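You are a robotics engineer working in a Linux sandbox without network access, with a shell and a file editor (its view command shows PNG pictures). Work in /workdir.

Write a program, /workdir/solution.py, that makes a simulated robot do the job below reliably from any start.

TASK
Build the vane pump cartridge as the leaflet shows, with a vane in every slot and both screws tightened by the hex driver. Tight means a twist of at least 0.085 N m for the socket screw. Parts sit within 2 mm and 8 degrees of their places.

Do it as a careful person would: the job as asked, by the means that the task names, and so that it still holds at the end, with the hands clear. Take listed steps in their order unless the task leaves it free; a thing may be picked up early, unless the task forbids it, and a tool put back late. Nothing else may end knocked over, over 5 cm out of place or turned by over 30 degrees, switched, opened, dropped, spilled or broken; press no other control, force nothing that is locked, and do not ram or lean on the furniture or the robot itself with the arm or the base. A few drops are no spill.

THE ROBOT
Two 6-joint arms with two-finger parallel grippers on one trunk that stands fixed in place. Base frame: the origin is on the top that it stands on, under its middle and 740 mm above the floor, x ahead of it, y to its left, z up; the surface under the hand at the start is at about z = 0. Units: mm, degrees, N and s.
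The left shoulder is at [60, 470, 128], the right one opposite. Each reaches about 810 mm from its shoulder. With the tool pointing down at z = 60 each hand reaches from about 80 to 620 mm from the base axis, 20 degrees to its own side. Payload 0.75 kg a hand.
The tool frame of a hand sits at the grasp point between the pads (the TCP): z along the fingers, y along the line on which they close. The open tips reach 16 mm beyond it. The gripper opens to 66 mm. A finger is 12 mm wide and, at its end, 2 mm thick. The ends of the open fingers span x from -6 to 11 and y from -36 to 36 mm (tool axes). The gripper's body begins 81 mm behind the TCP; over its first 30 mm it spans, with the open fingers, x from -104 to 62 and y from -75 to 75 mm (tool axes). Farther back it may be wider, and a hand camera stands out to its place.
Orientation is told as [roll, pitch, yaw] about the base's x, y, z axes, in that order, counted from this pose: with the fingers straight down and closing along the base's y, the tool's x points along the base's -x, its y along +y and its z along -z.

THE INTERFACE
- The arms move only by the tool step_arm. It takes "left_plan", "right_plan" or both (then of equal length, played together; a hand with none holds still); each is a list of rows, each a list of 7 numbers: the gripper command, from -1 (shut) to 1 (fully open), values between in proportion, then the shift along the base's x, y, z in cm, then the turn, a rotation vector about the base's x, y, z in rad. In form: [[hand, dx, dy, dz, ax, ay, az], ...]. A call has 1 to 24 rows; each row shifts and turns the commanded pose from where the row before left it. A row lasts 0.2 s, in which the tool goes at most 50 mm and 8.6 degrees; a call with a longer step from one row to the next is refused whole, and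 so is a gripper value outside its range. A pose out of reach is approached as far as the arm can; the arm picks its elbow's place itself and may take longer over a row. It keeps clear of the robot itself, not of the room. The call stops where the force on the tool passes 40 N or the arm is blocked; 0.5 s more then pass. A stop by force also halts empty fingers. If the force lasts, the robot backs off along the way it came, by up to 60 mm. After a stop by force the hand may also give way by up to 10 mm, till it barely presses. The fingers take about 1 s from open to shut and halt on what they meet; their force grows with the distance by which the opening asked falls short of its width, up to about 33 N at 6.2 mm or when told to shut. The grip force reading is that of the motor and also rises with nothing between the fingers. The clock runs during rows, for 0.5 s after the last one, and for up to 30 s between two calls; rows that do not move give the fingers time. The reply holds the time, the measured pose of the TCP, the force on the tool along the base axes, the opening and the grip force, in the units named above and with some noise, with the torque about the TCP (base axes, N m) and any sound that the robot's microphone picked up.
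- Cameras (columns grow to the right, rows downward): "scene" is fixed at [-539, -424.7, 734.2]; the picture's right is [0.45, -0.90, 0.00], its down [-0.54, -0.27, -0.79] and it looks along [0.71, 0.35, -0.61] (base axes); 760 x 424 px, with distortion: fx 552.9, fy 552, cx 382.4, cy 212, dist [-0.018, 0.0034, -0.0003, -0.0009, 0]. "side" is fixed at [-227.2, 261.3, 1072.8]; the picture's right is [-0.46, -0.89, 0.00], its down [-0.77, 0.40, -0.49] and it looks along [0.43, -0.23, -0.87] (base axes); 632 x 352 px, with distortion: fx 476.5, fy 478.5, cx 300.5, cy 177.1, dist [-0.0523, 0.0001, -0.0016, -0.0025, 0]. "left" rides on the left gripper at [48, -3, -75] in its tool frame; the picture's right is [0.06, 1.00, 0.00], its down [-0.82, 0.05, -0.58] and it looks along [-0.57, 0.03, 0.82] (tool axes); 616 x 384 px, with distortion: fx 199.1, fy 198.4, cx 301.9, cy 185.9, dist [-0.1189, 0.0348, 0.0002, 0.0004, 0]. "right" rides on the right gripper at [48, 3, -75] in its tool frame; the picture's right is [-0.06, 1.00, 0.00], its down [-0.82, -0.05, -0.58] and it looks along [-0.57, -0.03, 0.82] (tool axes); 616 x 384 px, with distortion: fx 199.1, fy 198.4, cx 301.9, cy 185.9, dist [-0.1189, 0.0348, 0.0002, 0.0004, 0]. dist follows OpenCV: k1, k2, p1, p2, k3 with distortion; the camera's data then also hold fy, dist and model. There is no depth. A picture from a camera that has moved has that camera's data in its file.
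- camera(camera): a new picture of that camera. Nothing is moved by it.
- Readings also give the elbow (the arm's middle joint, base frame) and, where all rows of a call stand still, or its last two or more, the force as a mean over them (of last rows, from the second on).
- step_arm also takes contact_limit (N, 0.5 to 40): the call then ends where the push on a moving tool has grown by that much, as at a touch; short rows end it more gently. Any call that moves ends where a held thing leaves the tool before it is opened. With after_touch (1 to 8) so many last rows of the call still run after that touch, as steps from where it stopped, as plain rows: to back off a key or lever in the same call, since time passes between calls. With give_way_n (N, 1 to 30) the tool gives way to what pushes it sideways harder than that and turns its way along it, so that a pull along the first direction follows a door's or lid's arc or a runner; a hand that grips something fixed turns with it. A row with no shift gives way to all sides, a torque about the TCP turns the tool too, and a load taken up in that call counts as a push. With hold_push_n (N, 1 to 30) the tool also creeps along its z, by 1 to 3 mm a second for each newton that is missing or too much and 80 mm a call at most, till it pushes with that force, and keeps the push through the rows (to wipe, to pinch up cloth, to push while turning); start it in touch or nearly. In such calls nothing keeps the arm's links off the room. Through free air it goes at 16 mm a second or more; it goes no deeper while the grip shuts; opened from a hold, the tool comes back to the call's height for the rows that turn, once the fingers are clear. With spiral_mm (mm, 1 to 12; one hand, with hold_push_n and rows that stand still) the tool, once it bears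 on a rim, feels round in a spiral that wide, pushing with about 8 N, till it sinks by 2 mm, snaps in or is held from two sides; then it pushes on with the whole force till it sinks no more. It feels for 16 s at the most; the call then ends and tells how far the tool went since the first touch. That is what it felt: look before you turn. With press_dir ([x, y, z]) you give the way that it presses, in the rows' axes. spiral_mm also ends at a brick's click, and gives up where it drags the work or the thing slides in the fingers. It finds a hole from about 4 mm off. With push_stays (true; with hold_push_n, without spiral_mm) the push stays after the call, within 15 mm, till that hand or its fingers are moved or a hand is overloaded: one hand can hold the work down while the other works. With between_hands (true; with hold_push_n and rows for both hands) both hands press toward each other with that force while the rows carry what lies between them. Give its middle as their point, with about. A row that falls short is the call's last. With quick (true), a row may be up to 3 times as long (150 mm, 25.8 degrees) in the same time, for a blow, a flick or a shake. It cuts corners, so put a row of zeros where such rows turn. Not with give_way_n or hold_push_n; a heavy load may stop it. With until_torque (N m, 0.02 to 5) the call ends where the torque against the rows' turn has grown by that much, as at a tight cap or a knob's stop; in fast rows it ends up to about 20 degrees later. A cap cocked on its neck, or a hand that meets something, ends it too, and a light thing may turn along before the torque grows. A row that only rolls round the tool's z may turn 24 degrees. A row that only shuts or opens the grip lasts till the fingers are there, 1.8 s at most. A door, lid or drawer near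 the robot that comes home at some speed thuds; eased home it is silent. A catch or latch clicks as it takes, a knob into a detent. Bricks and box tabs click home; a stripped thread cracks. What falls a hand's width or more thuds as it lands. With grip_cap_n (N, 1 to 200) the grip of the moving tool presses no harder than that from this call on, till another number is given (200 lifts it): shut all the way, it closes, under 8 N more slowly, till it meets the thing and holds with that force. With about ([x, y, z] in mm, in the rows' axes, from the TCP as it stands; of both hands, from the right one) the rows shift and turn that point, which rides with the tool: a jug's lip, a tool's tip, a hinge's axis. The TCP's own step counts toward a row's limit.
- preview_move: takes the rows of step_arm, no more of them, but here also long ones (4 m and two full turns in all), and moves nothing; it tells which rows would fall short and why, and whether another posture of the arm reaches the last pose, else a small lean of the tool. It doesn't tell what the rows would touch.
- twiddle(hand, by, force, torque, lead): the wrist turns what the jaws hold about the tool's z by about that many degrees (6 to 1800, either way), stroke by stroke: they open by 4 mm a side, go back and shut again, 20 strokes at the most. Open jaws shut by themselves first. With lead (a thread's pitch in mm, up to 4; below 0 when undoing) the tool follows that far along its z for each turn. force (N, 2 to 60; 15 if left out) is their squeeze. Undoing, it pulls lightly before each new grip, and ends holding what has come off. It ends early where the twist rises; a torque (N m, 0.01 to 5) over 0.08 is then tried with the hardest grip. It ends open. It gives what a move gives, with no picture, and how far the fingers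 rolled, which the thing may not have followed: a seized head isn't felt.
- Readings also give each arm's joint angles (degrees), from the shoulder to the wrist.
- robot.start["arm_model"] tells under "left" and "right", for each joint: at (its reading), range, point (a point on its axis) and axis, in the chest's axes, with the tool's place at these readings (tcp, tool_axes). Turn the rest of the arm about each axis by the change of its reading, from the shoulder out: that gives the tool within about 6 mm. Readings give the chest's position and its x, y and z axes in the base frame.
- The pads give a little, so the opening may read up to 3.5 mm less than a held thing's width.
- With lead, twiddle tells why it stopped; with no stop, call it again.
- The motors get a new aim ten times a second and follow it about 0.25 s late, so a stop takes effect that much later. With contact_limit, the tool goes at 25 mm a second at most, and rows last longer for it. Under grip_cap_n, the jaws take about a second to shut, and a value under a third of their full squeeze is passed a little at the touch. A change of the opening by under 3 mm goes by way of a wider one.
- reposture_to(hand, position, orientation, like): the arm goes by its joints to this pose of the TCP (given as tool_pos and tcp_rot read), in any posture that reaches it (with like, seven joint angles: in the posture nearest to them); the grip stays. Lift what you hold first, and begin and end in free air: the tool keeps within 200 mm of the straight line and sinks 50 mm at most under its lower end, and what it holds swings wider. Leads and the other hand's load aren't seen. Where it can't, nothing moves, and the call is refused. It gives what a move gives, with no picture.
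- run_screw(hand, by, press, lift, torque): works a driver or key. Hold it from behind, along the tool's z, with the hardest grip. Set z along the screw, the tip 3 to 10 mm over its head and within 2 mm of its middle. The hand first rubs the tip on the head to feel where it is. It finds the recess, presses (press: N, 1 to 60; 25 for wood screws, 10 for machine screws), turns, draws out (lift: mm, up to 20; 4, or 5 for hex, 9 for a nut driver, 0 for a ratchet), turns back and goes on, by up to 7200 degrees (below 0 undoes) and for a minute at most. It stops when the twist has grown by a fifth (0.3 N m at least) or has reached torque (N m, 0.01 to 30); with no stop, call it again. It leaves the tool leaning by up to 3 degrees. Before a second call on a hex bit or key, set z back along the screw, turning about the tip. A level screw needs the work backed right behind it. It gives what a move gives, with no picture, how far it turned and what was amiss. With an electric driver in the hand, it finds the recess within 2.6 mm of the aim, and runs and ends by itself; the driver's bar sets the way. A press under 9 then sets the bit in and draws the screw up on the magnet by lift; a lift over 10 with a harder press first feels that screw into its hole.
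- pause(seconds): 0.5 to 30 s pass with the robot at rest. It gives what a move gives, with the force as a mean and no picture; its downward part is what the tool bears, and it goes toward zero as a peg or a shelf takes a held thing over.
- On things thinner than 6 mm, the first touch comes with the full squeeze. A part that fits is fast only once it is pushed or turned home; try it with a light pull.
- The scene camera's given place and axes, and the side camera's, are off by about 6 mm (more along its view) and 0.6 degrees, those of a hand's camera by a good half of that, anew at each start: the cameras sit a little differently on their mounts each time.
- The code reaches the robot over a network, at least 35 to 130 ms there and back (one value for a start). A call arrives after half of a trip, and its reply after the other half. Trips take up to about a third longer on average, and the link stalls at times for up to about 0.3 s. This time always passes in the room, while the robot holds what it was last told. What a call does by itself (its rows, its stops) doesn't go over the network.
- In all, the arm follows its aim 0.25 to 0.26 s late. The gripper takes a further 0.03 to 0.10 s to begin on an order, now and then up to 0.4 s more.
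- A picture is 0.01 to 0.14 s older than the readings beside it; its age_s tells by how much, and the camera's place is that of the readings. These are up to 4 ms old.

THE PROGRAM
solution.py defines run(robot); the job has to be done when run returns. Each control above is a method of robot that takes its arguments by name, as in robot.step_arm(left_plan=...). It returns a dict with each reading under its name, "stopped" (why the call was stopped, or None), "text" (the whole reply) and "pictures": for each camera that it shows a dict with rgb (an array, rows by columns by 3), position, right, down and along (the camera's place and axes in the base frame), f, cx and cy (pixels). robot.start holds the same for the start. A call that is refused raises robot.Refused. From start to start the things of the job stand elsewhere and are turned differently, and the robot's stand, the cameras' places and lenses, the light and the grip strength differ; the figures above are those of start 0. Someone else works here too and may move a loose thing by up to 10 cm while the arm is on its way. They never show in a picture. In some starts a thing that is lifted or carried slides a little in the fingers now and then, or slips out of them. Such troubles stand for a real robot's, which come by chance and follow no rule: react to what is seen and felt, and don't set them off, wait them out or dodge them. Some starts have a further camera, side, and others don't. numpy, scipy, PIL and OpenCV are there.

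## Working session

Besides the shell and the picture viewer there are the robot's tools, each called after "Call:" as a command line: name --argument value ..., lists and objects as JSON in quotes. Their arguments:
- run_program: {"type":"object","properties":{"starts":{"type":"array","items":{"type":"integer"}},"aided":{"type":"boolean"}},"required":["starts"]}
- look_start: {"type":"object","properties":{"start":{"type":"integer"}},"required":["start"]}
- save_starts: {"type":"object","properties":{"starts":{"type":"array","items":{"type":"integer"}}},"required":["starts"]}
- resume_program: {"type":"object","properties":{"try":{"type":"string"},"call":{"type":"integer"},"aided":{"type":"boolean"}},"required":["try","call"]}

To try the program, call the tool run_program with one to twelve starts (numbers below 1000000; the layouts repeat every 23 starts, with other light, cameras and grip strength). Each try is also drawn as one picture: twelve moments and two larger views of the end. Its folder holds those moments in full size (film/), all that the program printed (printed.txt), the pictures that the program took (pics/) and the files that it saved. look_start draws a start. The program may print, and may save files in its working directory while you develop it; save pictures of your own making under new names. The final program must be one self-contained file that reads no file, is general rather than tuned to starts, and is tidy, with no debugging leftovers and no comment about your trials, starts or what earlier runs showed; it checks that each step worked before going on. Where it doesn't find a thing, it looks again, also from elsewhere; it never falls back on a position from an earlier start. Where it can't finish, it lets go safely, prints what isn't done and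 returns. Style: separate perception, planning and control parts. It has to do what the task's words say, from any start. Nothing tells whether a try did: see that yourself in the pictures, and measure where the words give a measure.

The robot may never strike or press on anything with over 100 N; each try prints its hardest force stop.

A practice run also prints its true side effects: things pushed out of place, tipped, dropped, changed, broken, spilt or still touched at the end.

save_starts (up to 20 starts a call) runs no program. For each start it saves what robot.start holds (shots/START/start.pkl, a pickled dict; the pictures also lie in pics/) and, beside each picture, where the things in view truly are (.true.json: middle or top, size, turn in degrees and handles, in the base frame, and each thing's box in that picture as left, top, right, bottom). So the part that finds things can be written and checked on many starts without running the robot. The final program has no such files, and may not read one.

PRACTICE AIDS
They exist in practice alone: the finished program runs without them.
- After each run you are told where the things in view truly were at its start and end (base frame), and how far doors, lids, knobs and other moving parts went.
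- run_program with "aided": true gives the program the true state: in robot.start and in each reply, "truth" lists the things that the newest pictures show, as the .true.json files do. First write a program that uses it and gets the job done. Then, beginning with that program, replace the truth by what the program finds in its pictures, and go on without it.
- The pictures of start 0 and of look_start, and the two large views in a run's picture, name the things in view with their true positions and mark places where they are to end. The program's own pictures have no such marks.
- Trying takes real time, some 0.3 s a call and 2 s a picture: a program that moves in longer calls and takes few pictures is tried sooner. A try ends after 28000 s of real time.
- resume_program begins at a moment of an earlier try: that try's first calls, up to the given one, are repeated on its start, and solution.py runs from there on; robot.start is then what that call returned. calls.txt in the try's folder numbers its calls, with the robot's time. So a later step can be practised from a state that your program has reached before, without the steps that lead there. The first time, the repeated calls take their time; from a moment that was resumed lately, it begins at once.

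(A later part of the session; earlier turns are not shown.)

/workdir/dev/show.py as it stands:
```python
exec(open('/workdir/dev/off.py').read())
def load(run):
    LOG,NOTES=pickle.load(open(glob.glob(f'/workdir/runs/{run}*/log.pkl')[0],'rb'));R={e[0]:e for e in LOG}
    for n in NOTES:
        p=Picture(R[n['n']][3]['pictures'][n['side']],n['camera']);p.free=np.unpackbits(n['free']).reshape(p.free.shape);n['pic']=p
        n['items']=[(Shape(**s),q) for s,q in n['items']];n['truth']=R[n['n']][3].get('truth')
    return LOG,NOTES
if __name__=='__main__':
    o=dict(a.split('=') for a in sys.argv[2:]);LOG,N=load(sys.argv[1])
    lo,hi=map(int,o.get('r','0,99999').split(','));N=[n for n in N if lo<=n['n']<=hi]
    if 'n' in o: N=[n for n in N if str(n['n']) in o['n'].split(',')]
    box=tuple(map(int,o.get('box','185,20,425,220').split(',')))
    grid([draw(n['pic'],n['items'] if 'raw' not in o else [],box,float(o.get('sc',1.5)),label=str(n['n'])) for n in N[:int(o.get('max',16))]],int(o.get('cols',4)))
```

Call:
resume_program --try "013_start0" --call 416 --aided true

```text
start 0: the program ran to its end; ended at 879 s after 154 calls; force stops 0; side effects: wv driver is still touched; picture: runs/017_start0/film.png
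truly, at the start (base frame, mm): port plate middle [130.0, 37.0, 16.0], turned -100.0 degrees; cam ring middle [246.0, -66.0, 10.0], turned -98.0 degrees; slotted rotor middle [79.0, 187.0, 10.0], turned -2.0 degrees; top plate middle [181.0, 172.0, 12.0], turned -164.0 degrees; vane middle [86.0, -96.0, 14.0], turned -35.0 degrees; vane middle [67.0, -124.0, 14.0], turned -35.0 degrees; vane middle [47.0, -151.0, 14.0], turned -35.0 degrees; vane middle [27.0, -179.0, 14.0], turned -35.0 degrees; vane middle [8.0, -207.0, 14.0], turned -35.0 degrees; vane middle [120.0, -120.0, 14.0], turned -35.0 degrees; vane middle [101.0, -148.0, 14.0], turned -35.0 degrees; vane middle [81.0, -176.0, 14.0], turned -35.0 degrees; vane middle [62.0, -203.0, 14.0], turned -35.0 degrees; vane middle [42.0, -231.0, 14.0], turned -35.0 degrees; locating pin middle [213.0, -179.0, 24.0], turned -87.0 degrees; locating pin middle [215.0, -217.0, 24.0], turned -87.0 degrees
truly, at the end (base frame, mm): port plate middle [130.0, 39.0, 16.0], turned -100.0 degrees; cam ring middle [130.0, 38.0, 24.0], turned 80.0 degrees; top plate middle [130.0, 39.0, 46.0], turned -100.0 degrees; locating pin middle [150.0, 11.0, 24.0], turned -139.0 degrees; locating pin middle [110.0, 66.0, 24.0], turned 64.0 degrees; socket screw middle [162.0, 50.0, 34.0], turned -122.0 degrees; socket screw middle [98.0, 27.0, 29.0], turned -69.0 degrees; hex driver middle [99.0, 27.0, 131.0], turned 85.0 degrees; vane block middle [62.0, -177.0, 5.0], turned -125.0 degrees; screw block middle [215.0, -267.0, 17.0], turned -87.0 degrees; leaflet middle [463.0, 1.0, 133.0], turned -98.0 degrees
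.03 {}
[([130.0, 38.0, 16.0], -100.0), ([162.0, 50.0, 34.0], -122.0), ([98.0, 27.0, 30.0], 54.0)]
   up [-0.93 -0.13 15.54] roll 164.0 lag -0.0 -5.7 -0.02 {}
  held 32 36 [  1.6   -0.93 106.86]
  look 228 266 [-0.16  0.11  0.27  0.03 -0.22  0.18]
   above [-0.01 -1.01  0.44] roll -73.2 lag -0.1 3.4 -0.03 {}
   down [-0.01  1.36 -2.07] roll -73.3 lag -0.1 9.1 0.03 {}
   0 [-0.2  -1.32 -2.05] roll -13.6 lag 0.2 -0.4 0.01 {}
   1 [-1.73 -1.91 -3.18] roll 46.7 lag -0.1 4.3 -0.03 {}
   2 [-2.54 -0.08 -3.04] roll 106.3 lag 0.3 -0.9 -0.01 {}
   3 [-1.34  2.23 -3.06] roll 166.0 lag 0.6 1.8 0.01 {}
[([130.0, 38.0, 16.0], -100.0), ([162.0, 50.0, 34.0], -122.0), ([98.0, 27.0, 30.0], 28.0)]
   up [-1.71  0.72 17.65] roll 163.9 lag -0.1 -6.1 -0.02 {}
  held 31 36 [  0.51  -1.06 106.72]
  look 223 269 [ 0.4  -0.02  0.46 -0.03 -0.25  0.13]
   above [ 0.03 -1.08  0.2 ] roll -73.1 lag -0.0 6.2 0.04 {}
   down [-0.1   0.16  0.2 ] roll -73.1 lag -0.1 14.0 0.04 {}
   0 [ 0.34 -0.51  0.09] roll -13.5 lag 0.3 4.5 0.02 {}
   1 [-0.59 -1.13 -0.09] roll 46.5 lag 0.3 1.7 0.0 {}
   2 [-1.26 -0.39 -0.46] roll 106.4 lag 0.4 8.1 0.02 {}
   3 [-0.85  1.49 -0.75] roll 166.4 lag 0.4 8.9 0.02 {}
[([130.0, 38.0, 16.0], -100.0), ([162.0, 50.0, 34.0], -122.0), ([98.0, 27.0, 30.0], 150.0)]
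   up [-0.7  -1.09 20.34] roll 164.2 lag -0.3 -7.6 0.0 {}
  held 32 37 [ -0.9   -0.33 109.  ]
  look 217 268 [ 0.56 -0.08  0.33  0.01 -0.2  -0.01]
   above [-0.61  0.19 -0.62] roll -72.7 lag -0.1 3.4 0.02 {}
   down [-0.44  0.6  -2.82] roll -72.7 lag -0.1 7.7 0.01 {}
   0 [-0.22  1.21 -2.82] roll -13.1 lag 0.3 4.5 0.02 {}
   1 [-1.22  0.42 -2.63] roll 46.8 lag 0.4 2.4 0.02 {}
   2 [-2.5  -0.   -6.03] roll 106.7 lag 0.5 1.8 0.0 {}
   3 [-1.47  0.33 -6.12] roll 166.6 lag 0.6 1.8 0.03 {}
[([130.0, 38.0, 16.0], -100.0), ([162.0, 50.0, 34.0], -122.0), ([98.0, 27.0, 29.0], 65.0)]
   up [-1.34 -1.01 18.68] roll 164.4 lag -0.2 -6.6 0.0 {}
  held 31 37 [  1.76   0.08 108.98]
  look 204 265 [-0.3   0.09 -0.58 -0.05 -0.1  -0.25]
   above [-0.28  0.17 -1.99] roll -73.2 lag -0.5 4.8 0.0 {}
   down [ 0.46  2.42 -2.68] roll -73.3 lag -0.5 20.6 0.0 {}
   0 [ 1.27  1.4  -2.86] roll -14.0 lag 0.2 10.8 0.04 {}
   1 [ 1.9   2.67 -3.18] roll 45.5 lag 0.7 14.7 0.04 {}
   2 [ 2.14  5.3  -3.34] roll 105.6 lag 0.6 15.5 0.03 {}
   3 [ 3.17  5.95 -9.37] roll 165.8 lag 0.4 13.0 0.05 {}
[([130.0, 39.0, 16.0], -100.0), ([162.0, 50.0, 34.0], -122.0), ([98.0, 27.0, 29.0], -69.0)]
   up [-1.05  2.32  9.51] roll 163.4 lag -0.0 -5.4 -0.02 {}
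```

```bash
cd /workdir; sed -n '8,75p' runs/017_start0/printed.txt | grep -v look | cut -c1-100; python3 dev/show.py 017 cols=7 box=265,70,345,270 sc=2.4 r=428,999
```

```text
  travel [ 4.58  1.19 -7.41 -1.47  0.04 -0.84]
  held 38 41 [  0.57  -0.83 107.84]
   above [1.17 0.29 5.93] roll -73.4 lag -0.0 5.1 -0.03 {}
   down [1.11 0.24 0.32] roll -73.4 lag -0.1 12.3 0.01 {}
   0 [ 0.8   0.16 -1.97] roll -14.0 lag 0.5 9.3 0.03 {}
   1 [ 0.94 -0.96 -2.15] roll 45.9 lag 0.6 6.1 0.0 {}
   2 [-0.21 -1.24 -2.32] roll 105.8 lag 0.7 5.0 0.03 {}
   3 [-1.57 -0.18 -2.52] roll 166.0 lag 0.5 10.2 0.05 {}
[([130.0, 38.0, 16.0], -99.0), ([162.0, 50.0, 34.0], -121.0), ([98.0, 26.0, 33.0], 79.0)]
   up [-1.24  0.18 19.98] roll 163.7 lag -0.1 -6.3 -0.01 {}
  held 36 41 [  1.28  -1.01 107.51]
   above [-0.41 -0.42  0.95] roll -73.8 lag 0.1 5.3 0.0 {}
   down [ 0.69  0.7  -2.75] roll -73.9 lag 0.1 10.0 0.0 {}
   0 [ 0.81 -0.6  -2.84] roll -14.5 lag 0.7 6.1 0.05 {}
   1 [-0.31 -1.13 -2.79] roll 45.7 lag 0.5 -1.8 0.02 {}
   2 [-1.33 -0.5  -2.95] roll 105.6 lag 0.6 8.1 0.05 {}
   3 [-1.5   1.55 -3.05] roll 165.6 lag 0.6 7.9 0.03 {}
[([130.0, 38.0, 16.0], -99.0), ([162.0, 50.0, 34.0], -121.0), ([98.0, 26.0, 33.0], -161.0)]
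   up [-1.39  0.07 18.15] roll 163.2 lag 0.2 -6.7 0.03 {}
  held 35 39 [  1.28  -1.11 107.51]
   above [-0.65 -0.45  0.72] roll -73.3 lag 0.1 7.2 0.03 {}
   down [-0.34  1.15  0.43] roll -73.3 lag 0.0 14.9 0.0 {}
   0 [1.39 0.47 0.32] roll -13.8 lag 0.5 5.8 0.01 {}
   1 [ 1.2  -1.18  0.25] roll 46.2 lag 0.5 8.3 0.01 {}
   2 [ 0.24 -0.33  0.11] roll 106.3 lag 0.4 12.6 0.07 {}
   3 [ 0.55  2.09 -0.07] roll 166.1 lag 0.6 10.0 0.07 {}
[([130.0, 38.0, 16.0], -100.0), ([162.0, 50.0, 34.0], -121.0), ([98.0, 26.0, 32.0], -34.0)]
   up [-2.36 -0.32 18.42] roll 163.9 lag -0.0 -6.1 0.0 {}
  held 34 37 [ -1.28  -0.92 107.84]
   above [0.52 0.4  1.23] roll -72.3 lag -0.2 3.6 -0.02 {}
   down [ 1.73  0.97 -1.87] roll -72.5 lag -0.0 9.5 -0.04 {}
   0 [ 1.89  0.33 -2.47] roll -13.0 lag 0.5 3.5 0.02 {}
   1 [ 3.43  0.03 -3.47] roll 46.7 lag 0.8 5.1 0.04 {}
   2 [ 2.3  -2.56 -4.65] roll 106.8 lag 0.7 6.5 0.02 {}
   3 [-0.65 -1.67 -4.96] roll 167.1 lag 0.4 7.4 -0.01 {}
[([130.0, 38.0, 16.0], -100.0), ([162.0, 50.0, 34.0], -121.0), ([98.0, 26.0, 32.0], 131.0)]
   up [ 0.89 -2.34 20.64] roll 164.7 lag -0.2 -7.2 -0.04 {}
  held 33 36 [  2.66  -1.2  107.37]
   above [-0.61 -0.44  0.96] roll -73.9 lag 0.1 5.1 0.03 {}
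   down [-0.41  1.54 -0.64] roll -74.0 lag 0.1 13.2 0.02 {}
   0 [ 0.79  0.12 -0.72] roll -14.2 lag 0.3 7.3 0.02 {}
   1 [-0.74 -1.05 -0.89] roll 45.8 lag 0.3 4.8 0.08 {}
   2 [-2.01  1.8  -0.79] roll 105.6 lag 0.5 11.8 0.01 {}
   3 [ 0.1   4.23 -0.92] roll 165.7 lag 0.4 7.5 0.01 {}
[([130.0, 38.0, 16.0], -100.0), ([162.0, 50.0, 34.0], -121.0), ([98.0, 26.0, 31.0], -68.0)]
   up [-2.67  1.41 20.17] roll 163.1 lag 0.2 -6.8 -0.02 {}
  held 33 38 [  0.71  -0.71 107.4 ]
   above [ 0.33 -0.09  1.6 ] roll -73.1 lag 0.0 4.1 -0.04 {}
   down [ 0.71  1.95 -4.91] roll -73.1 lag -0.0 13.0 0.0 {}
   0 [ 1.83  0.56 -5.31] roll -13.5 lag 0.4 6.6 0.01 {}
   1 [ 2.52  0.25 -5.59] roll 46.3 lag 0.6 7.8 0.01 {}
   2 [ 1.15 -0.16 -5.86] roll 106.2 lag 0.7 11.3 0.01 {}
   3 [ 0.26  2.49 -5.85] roll 166.6 lag 0.3 5.6 -0.03 {}
[([130.0, 38.0, 16.0], -100.0), ([162.0, 50.0, 34.0], -122.0), ([98.0, 27.0, 30.0], 54.0)]
   up [-0.93 -0.13 15.54] roll 164.0 lag -0.0 -5.7 -0.02 {}
  held 32 36 [  1.6   -0.93 106.86]
   above [-0.01 -1.01  0.44] roll -73.2 lag -0.1 3.4 -0.03 {}
   down [-0.01  1.36 -2.07] roll -73.3 lag -0.1 9.1 0.03 {}
   0 [-0.2  -1.32 -2.05] roll -13.6 lag 0.2 -0.4 0.01 {}
   1 [-1.73 -1.91 -3.18] roll 46.7 lag -0.1 4.3 -0.03 {}
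   2 [-2.54 -0.08 -3.04] roll 106.3 lag 0.3 -0.9 -0.01 {}
```

View /workdir/v/a.png

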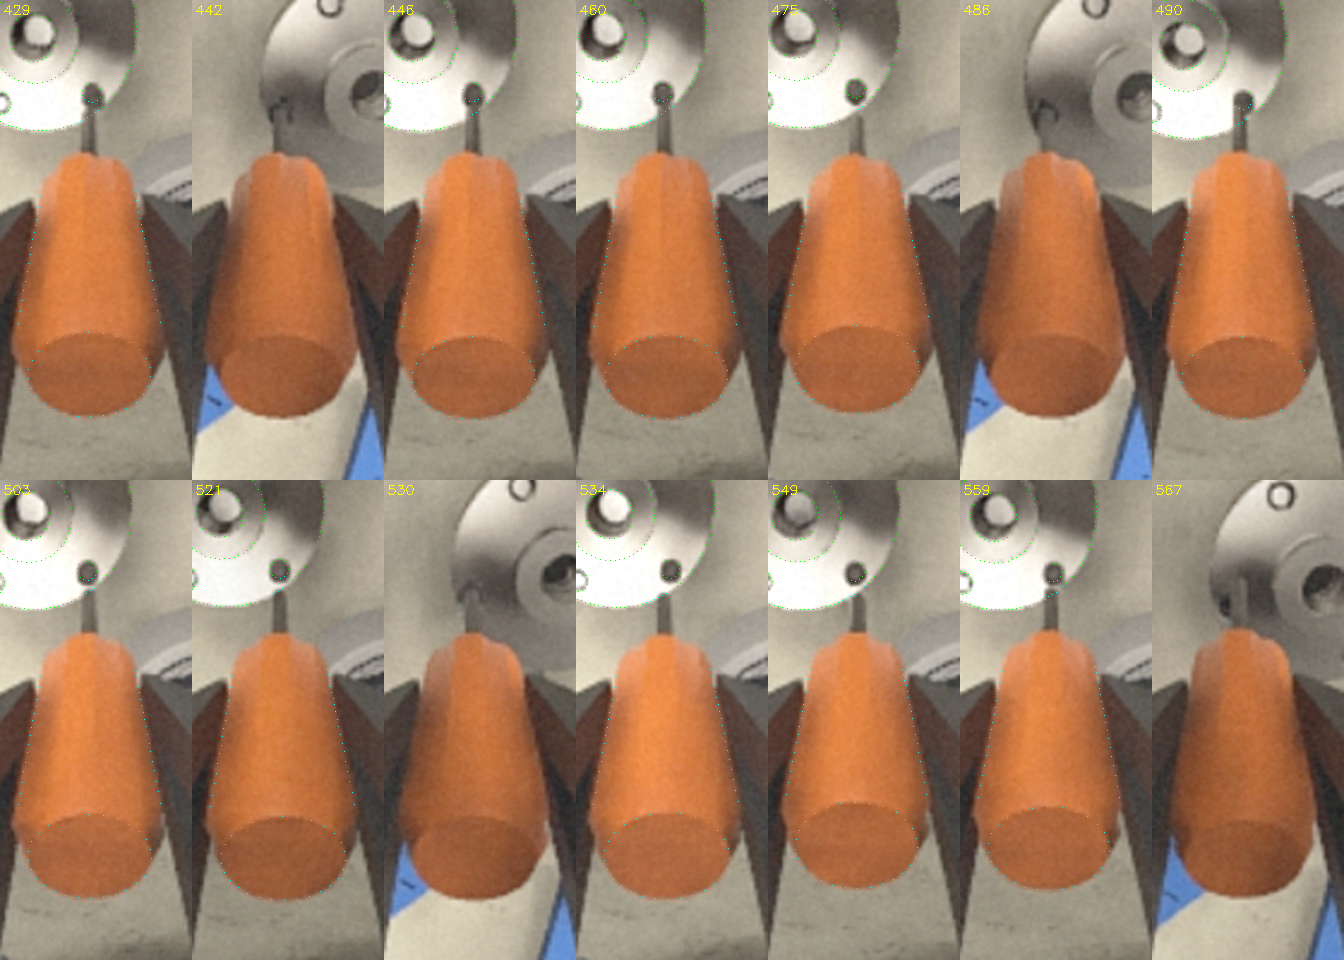

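```bash
cd /workdir && ls && wc -l src/*.py dev/*.py mk.py && cat mk.py && cat src/a_head.py src/b_shapes.py
```

```text
dev
mk.py
mm.py
mont.py
pics
runs
shots
solution.py
src
start0
v
  160 src/a_head.py
  151 src/b_shapes.py
  230 src/c_vision.py
   77 src/d_belief.py
  119 src/e_plan.py
  113 src/f_control.py
  270 src/g_job.py
   46 src/z_dev.py
   20 dev/a1.py
   31 dev/base0.py
   19 dev/e1.py
   34 dev/e2.py
   31 dev/e3.py
   45 dev/e4.py
   18 dev/e5.py
   25 dev/e6.py
   25 dev/geo.py
   31 dev/kin.py
   16 dev/lay.py
   66 dev/meas.py
   13 dev/meas2.py
   41 dev/meas3.py
   23 dev/meas4.py
   19 dev/off.py
   21 dev/plot.py
   13 dev/show.py
   23 dev/t1.py
   15 dev/t2.py
   11 dev/t3.py
   14 dev/t4.py
    6 dev/tools.py
   24 dev/x1.py
   43 dev/x2.py
   11 mk.py
 1804 total
import sys,glob,base64
o=dict(a.split('=') for a in sys.argv[1:])
s=''.join(open(f).read() for f in sorted(glob.glob('/workdir/src/[a-y]_*.py')))
if 'final' not in o:
    s+=open('/workdir/src/z_dev.py').read()
    s+='LAST=%s\n'%o.get('last',99)
    s+='LAYOUT={"port plate":(130,37,-100),"cam ring":(246,-66,-98),"rotor":(79,187,-2),"top plate":(181,172,-164),"vane block":(64,-163.5,-125),"screw block":(217.4,-264,-87)}\n'
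    s+='STATE=%r\n'%(base64.b64encode(open(o['state'],'rb').read()).decode() if 'state' in o else None)
    if 'extra' in o: s+=open(o['extra']).read()
open('/workdir/solution.py','w').write(s.rstrip()+'\n')
compile(s,'s','exec')
"""Builds the vane pump cartridge with two arms.

The leaflet's order is: port plate, two pins, rotor, cam ring, ten vanes, top
plate, two screws. The hex driver then tightens the screws and is put back.

PERCEPTION  fits edge models of the parts to the pictures of the hand cameras
            and learns from each fit how far the arms' readings are off.
PLANNING    picks hands, grips and ways that are in reach and clear.
CONTROL     brings the soft arms to a pose by their readings, grips and presses.
THE JOB     takes the steps in order and checks each one before the next.

Lengths are in mm, angles in degrees; a pose is a 4 x 4 matrix.
"""
import itertools
from dataclasses import dataclass, field
from functools import cached_property

import cv2
import numpy as np
from numpy.linalg import inv, norm
from scipy.linalg import solve_triangular
from scipy.spatial.transform import Rotation


class Trouble(Exception):
    """A step cannot be done."""


# ============================================================================
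# GEOMETRY
# ============================================================================

DOWN = np.diag([-1.0, 1.0, -1.0, 1.0])  # the tool's axes with the fingers straight down


def frame(position=(0, 0, 0), turn=(0, 0, 0)):
    """The pose with this position and rotation vector."""
    pose = np.eye(4)
    pose[:3, :3] = cv2.Rodrigues(np.radians(np.array(turn, float)))[0]
    pose[:3, 3] = position
    return pose


def upright(x=0.0, y=0.0, z=0.0, yaw=0.0):
    return frame((x, y, z), (0, 0, yaw))


def nudged(pose, step):
    """The pose shifted by step[:3] and turned about its own origin by step[3:], in outer axes."""
    result = frame(pose[:3, 3] + step[:3], step[3:])
    result[:3, :3] = result[:3, :3] @ pose[:3, :3]
    return result


def step_between(start, end):
    """The step that nudges one pose into the other."""
    turn = Rotation.from_matrix(end[:3, :3] @ start[:3, :3].T).as_rotvec(degrees=True)
    return np.r_[end[:3, 3] - start[:3, 3], turn]


def raised(pose, height):
    return upright(z=height) @ pose


def carried(pose, points):
    """Points given in the pose's frame, in the outer frame."""
    return np.asarray(points) @ pose[:3, :3].T + pose[:3, 3]


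def polar(radius, angle):
    angle = np.radians(angle)
    return np.stack([radius * np.cos(angle), radius * np.sin(angle)], -1)


def bearing(vector):
    return float(np.degrees(np.arctan2(vector[1], vector[0])))


def yaw_of(pose):
    return bearing(pose[:, 0])


def wrapped(angle, period=360.0):
    return (angle + period / 2) % period - period / 2


# ============================================================================
# THE PARTS (each in its own frame: origin under its middle, z up)
# ============================================================================

DISC_RADIUS = 42.0
PORT_HEIGHT, SHAFT_RADIUS, SHAFT_TOP = 14.0, 8.0, 32.0
ROTOR_RADIUS, RING_HEIGHT = 23.45, 20.0
BORE_RADIUS, BORE_OVAL = 25.5, 1.5
FLANGE_HEIGHT, HUB_RADIUS, HUB_TOP = 10.0, 17.75, 23.0
RING_TOP = PORT_HEIGHT + RING_HEIGHT
STACK_TOP = RING_TOP + FLANGE_HEIGHT
PIN_HOLES = polar(34.3, np.array([45.0, 225.0]))
SCREW_HOLES = polar(34.3, np.array([120.0, 300.0]))
SLOT_ANGLES = 36.0 * np.arange(10)

PIN_RADIUS, PIN_LENGTH = 4.0, 40.0
VANE_WIDTH, VANE_THICKNESS, VANE_HEIGHT = 11.0, 3.0, 20.0
SCREW_LENGTH, SHANK_LENGTH, SHANK_RADIUS, HEAD_RADIUS = 42.0, 36.0, 3.0, 5.0
DRIVER_LENGTH, BIT_LENGTH, BIT_RADIUS, HANDLE_RADIUS = 134.0, 62.0, 2.8, 12.0

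SOCKET_FLOOR = 4.0  # pins, vanes, screws and the driver stand this high in their holes
TRAY_SIZE, BLOCK_SIZE = (170.0, 72.0, 10.0), (210.0, 45.0, 18.0)
VANE_SOCKETS = [upright(34.0 * i, y, SOCKET_FLOOR, 90) for y in (-21, 21) for i in range(-2, 3)]
PIN_SOCKETS = [upright(x, 0, SOCKET_FLOOR) for x in (-85, -47)]
SCREW_SOCKETS = [upright(x, 0, SOCKET_FLOOR) for x in (-9, 29)]
DRIVER_SOCKET = upright(85, 0, SOCKET_FLOOR)
COLLAR_RADIUS, COLLAR_TOP = 8.4, 34.0


# ============================================================================
# THE ARMS' KINEMATICS
# ============================================================================

SHOULDERS = {"left": np.array([60.0, 470.0, 128.0]), "right": np.array([60.0, -470.0, 128.0])}
UPPER_ARM, ELBOW_OFFSET, FOREARM, HAND_LENGTH = 305.94, 11.31, 300.0, 200.0
JOINT_LOW = np.array([-175.0, -104.0, 2.0, -175.0, -105.0, -175.0])
JOINT_HIGH = np.array([175.0, 70.0, 178.0, 175.0, 126.0, 175.0])
TIP_X, TIP_Z = 3.4, 16.0  # the middle of the fingertips in the tool frame


def wrist_of(tool):
    return tool[:3, 3] - HAND_LENGTH * tool[:3, 2]


def joint_angles(side, tool):
    """Waist, shoulder, elbow, forearm roll, wrist pitch and wrist roll for a tool pose."""
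    wrist = wrist_of(tool) - SHOULDERS[side]
    span = norm(wrist)
    at_shoulder, at_elbow = np.degrees(np.arccos(np.clip(
        [(UPPER_ARM ** 2 + span ** 2 - FOREARM ** 2) / (2 * UPPER_ARM * span),
         (UPPER_ARM ** 2 + FOREARM ** 2 - span ** 2) / (2 * UPPER_ARM * FOREARM)], -1, 1)))
    waist = bearing(wrist)
    shoulder = bearing((wrist[2], norm(wrist[:2]))) - at_shoulder - ELBOW_OFFSET
    elbow = 180 - at_elbow + ELBOW_OFFSET
    hand = (upright(yaw=waist) @ frame(turn=(0, shoulder + elbow - 90, 0))).T @ tool
    return np.array([waist, shoulder, elbow, bearing((-hand[2, 2], hand[1, 2])),
                     bearing((hand[0, 2], norm(hand[1:3, 2]))), bearing((-hand[0, 0], hand[0, 1]))])


def by_turns(centres, axes, point):
    """How a pose at the point is nudged by a degree about each of the axes, as columns."""
    axes = axes / norm(axes, axis=1, keepdims=True)
    return np.c_[np.radians(np.cross(axes, point - centres)), axes].T


def joint_jacobian(side, tool, point):
    waist, shoulder = joint_angles(side, tool)[:2]
    upper = upright(*SHOULDERS[side], waist) @ frame(turn=(0, shoulder + ELBOW_OFFSET, 0))
    elbow, wrist = carried(upper, (0, 0, UPPER_ARM)), wrist_of(tool)
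    axes = np.array([(0, 0, 1), upper[:3, 1], upper[:3, 1], wrist - elbow,
                     np.cross(wrist - elbow, tool[:3, 2]), tool[:3, 2]])
    return by_turns(np.array([SHOULDERS[side], SHOULDERS[side], elbow, wrist, wrist, wrist]), axes, point)


# ============================================================================
# PERCEPTION: EDGE MODELS
# An edge is an array of samples [point, tangent, facing]. A sample shows only
# from the side that it faces; one with no facing shows from everywhere.
# ============================================================================

EDGE_STEP = 2.0


def arc(radius, z, centre=(0, 0), span=(0, 360), oval=0.0, facing=0.0):
    count = max(2, round(np.radians(span[1] - span[0]) * radius / EDGE_STEP))
    angles = span[0] + (span[1] - span[0]) * (np.arange(count) + 0.5) / count
    radii = radius + oval * np.cos(np.radians(2 * angles))
    zero = np.zeros(count)
    return np.c_[polar(radii, angles) + centre, zero + z,
                 polar(1, angles + 90), zero, polar(facing, angles), zero]


def segment(start, end, facing=(0, 0, 0), step=EDGE_STEP):
    start, along = np.array(start, float), np.subtract(end, start)
    count = max(1, round(norm(along) / step))
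    shares = (np.arange(count)[:, None] + 0.5) / count
    return np.c_[start + shares * along, np.tile(np.r_[along / norm(along), facing], (count, 1))]


def placed(edges, pose):
    turn = pose[:3, :3].T
    return np.c_[carried(pose, edges[:, :3]), edges[:, 3:6] @ turn, edges[:, 6:9] @ turn, edges[:, 9:]]


def wall(top_edge, height):
    """An outer wall: its top edge, facing outward, with the wall's height as a last column."""
    return np.c_[top_edge, np.full(len(top_edge), height)]


@dataclass
class Shape:
    """What shows of a thing: plain edges, walls, and posts (x, y, radius, foot, top).

    Posts and drums are upright cylinders that hide what lies behind them; posts also
    show their outline.
    """
    edges: list = field(default_factory=list)
    walls: list = field(default_factory=list)
    posts: list = field(default_factory=list)
    drums: list = field(default_factory=list)

    def __add__(self, other):
        return Shape(self.edges + other.edges, self.walls + other.walls,
                     self.posts + other.posts, self.drums + other.drums)

    def at(self, pose):
        """The same shape, stood at an upright pose."""
        def stood(cylinders):
            return [(*carried(pose, (x, y, 0))[:2], radius, foot + pose[2, 3], top + pose[2, 3])
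                    for x, y, radius, foot, top in cylinders]
        return Shape([placed(e, pose) for e in self.edges], [placed(w, pose) for w in self.walls],
                     stood(self.posts), stood(self.drums))

    def seen_from(self, eye):
        """The samples [point, tangent] that show from a place in the shape's own frame."""
        samples = np.vstack(self.edges + [self._wall_edges(w, eye) for w in self.walls]
                            + [line for post in self.posts for line in self._outline(post, eye)])
        rays = eye - samples[:, :3]
        shows = ~samples[:, 6:].any(1) | ((samples[:, 6:] * rays).sum(1) > 0.08 * norm(rays, axis=1))
        for x, y, radius, _, top in self.posts + self.drums:
            to_axis = (x, y) - samples[:, :2]
            under_top = np.clip((top - samples[:, 2]) / np.maximum(rays[:, 2], 1e-6), 0, 1)
            nearest = (to_axis * rays[:, :2]).sum(1) / ((rays[:, :2] ** 2).sum(1) + 1e-9)
            miss = norm(to_axis - np.clip(nearest, 0, under_top)[:, None] * rays[:, :2], axis=1)
            shows &= (miss > radius - 0.1) | (samples[:, 2] > top - 0.5)
        return samples[shows, :6]

    @staticmethod
    def _wall_edges(samples, eye):
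        """A wall seen at a grazing angle shows its foot alone; a hidden one its top alone."""
        rays = eye - samples[:, :3]
        width = (samples[:, 6:9] * rays).sum(1) * samples[:, 9] / (rays ** 2).sum(1)
        top = np.c_[samples[:, :6], np.zeros((len(samples), 3))]
        foot = top.copy()
        foot[:, 2] -= samples[:, 9]
        return np.vstack([top[(width < 0) | (width > 0.02)], foot[width > 0]])

    @staticmethod
    def _outline(post, eye):
        x, y, radius, foot, top = post
        to_eye = eye[:2] - (x, y)
        seen_length = (top - foot) * norm(to_eye) / norm(eye - (x, y, top))
        if norm(to_eye) < 1.5 * radius or seen_length < EDGE_STEP:
            return []
        spread = np.degrees(np.arccos(radius / norm(to_eye)))
        sides = polar(radius, bearing(to_eye) + np.array([-spread, spread])) + (x, y)
        step = EDGE_STEP * (top - foot) / seen_length
        return [segment((*side, foot), (*side, top), step=step) for side in sides]


def hole_mouths(z, pin_radius, screw_radius):
    return ([arc(pin_radius, z, hole) for hole in PIN_HOLES]
            + [arc(screw_radius, z, hole) for hole in SCREW_HOLES])


def disc_wall(height, radius=DISC_RADIUS):
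    return Shape(walls=[wall(arc(radius, height, facing=1), height)])


def slab(length, width, height, corner=4.0):
    """A block with cut corners."""
    x, y = length / 2 - 0.1, width / 2 - 0.1
    half = [(x, corner - y), (x, y - corner), (x - corner, y), (corner - x, y)]
    corners = np.c_[np.vstack([half, np.negative(half)]), np.full(8, height)]
    return Shape(walls=[wall(segment(a, b, np.cross(b - a, (0, 0, 1)) / norm(b - a), 3.0), height)
                        for a, b in zip(corners, np.roll(corners, -1, 0))])


def around(shape, angles):
    return sum((shape.at(upright(yaw=angle)) for angle in angles), Shape())


PORT_FACE = (Shape(hole_mouths(PORT_HEIGHT, 4.87, 4.04) + [arc(6.7, SHAFT_TOP)],
                   posts=[(0, 0, SHAFT_RADIUS, PORT_HEIGHT, SHAFT_TOP - 1)])
             + around(Shape([arc(r, PORT_HEIGHT, span=(27, 63)) for r in (18.4, 23.3)]
                            + [segment((*polar(19, a), PORT_HEIGHT), (*polar(23, a), PORT_HEIGHT))
                               for a in (25, 65)]), (0, 90, 180, 270)))
RING_FACE = Shape(hole_mouths(RING_HEIGHT, 5.15, 4.27) + [arc(26.6, RING_HEIGHT, oval=BORE_OVAL)])
TOP_FACE = Shape(hole_mouths(FLANGE_HEIGHT, 5.07, 4.11) + [arc(HUB_RADIUS, HUB_TOP), arc(9.16, HUB_TOP)],
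                 posts=[(0, 0, HUB_RADIUS, FLANGE_HEIGHT, HUB_TOP)])
ROTOR_BORE = Shape([arc(9.2, RING_HEIGHT)], drums=[(0, 0, ROTOR_RADIUS, 0, RING_HEIGHT)])
ROTOR_SLOTS = around(Shape([arc(ROTOR_RADIUS, RING_HEIGHT, span=(8, 28)),
                            segment((12.4, -1.5, RING_HEIGHT), (12.4, 1.5, RING_HEIGHT))]
                           + [segment((13, y, RING_HEIGHT), (23, y, RING_HEIGHT)) for y in (-2.42, 2.42)]),
                     SLOT_ANGLES)
SHAPES = {
    "port plate": PORT_FACE + disc_wall(PORT_HEIGHT),
    "cam ring": RING_FACE + disc_wall(RING_HEIGHT, 41.9)
    + Shape([arc(BORE_RADIUS, 1.0, oval=BORE_OVAL, facing=-1)]),
    "top plate": TOP_FACE + disc_wall(FLANGE_HEIGHT),
    "rotor": ROTOR_BORE + ROTOR_SLOTS
    + around(Shape([arc(ROTOR_RADIUS, 0, span=(8, 28), facing=1)]), SLOT_ANGLES),
    "vane block": slab(*TRAY_SIZE),
    "screw block": slab(*BLOCK_SIZE) + Shape(
        [arc(COLLAR_RADIUS, COLLAR_TOP)],
        posts=[(0, 0, COLLAR_RADIUS, BLOCK_SIZE[2], COLLAR_TOP)]).at(raised(DRIVER_SOCKET, -SOCKET_FLOOR)),
    "pin": Shape([arc(3.07, PIN_LENGTH)], posts=[(0, 0, PIN_RADIUS, 14, PIN_LENGTH - 1)]),
    "screw": Shape([arc(4.8, SCREW_LENGTH)], posts=[(0, 0, SHANK_RADIUS, 14, SHANK_LENGTH)],
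                   drums=[(0, 0, HEAD_RADIUS, SHANK_LENGTH, SCREW_LENGTH)]),
    "vane": Shape([segment((-4.5, y, VANE_HEIGHT), (4.5, y, VANE_HEIGHT)) for y in (-1.2, 1.2)]
                  + [segment((x, -1, VANE_HEIGHT), (x, 1, VANE_HEIGHT)) for x in (-5.1, 5.1)]),
    "hex driver": Shape(posts=[(0, 0, BIT_RADIUS, COLLAR_TOP, BIT_LENGTH)]),
}
```

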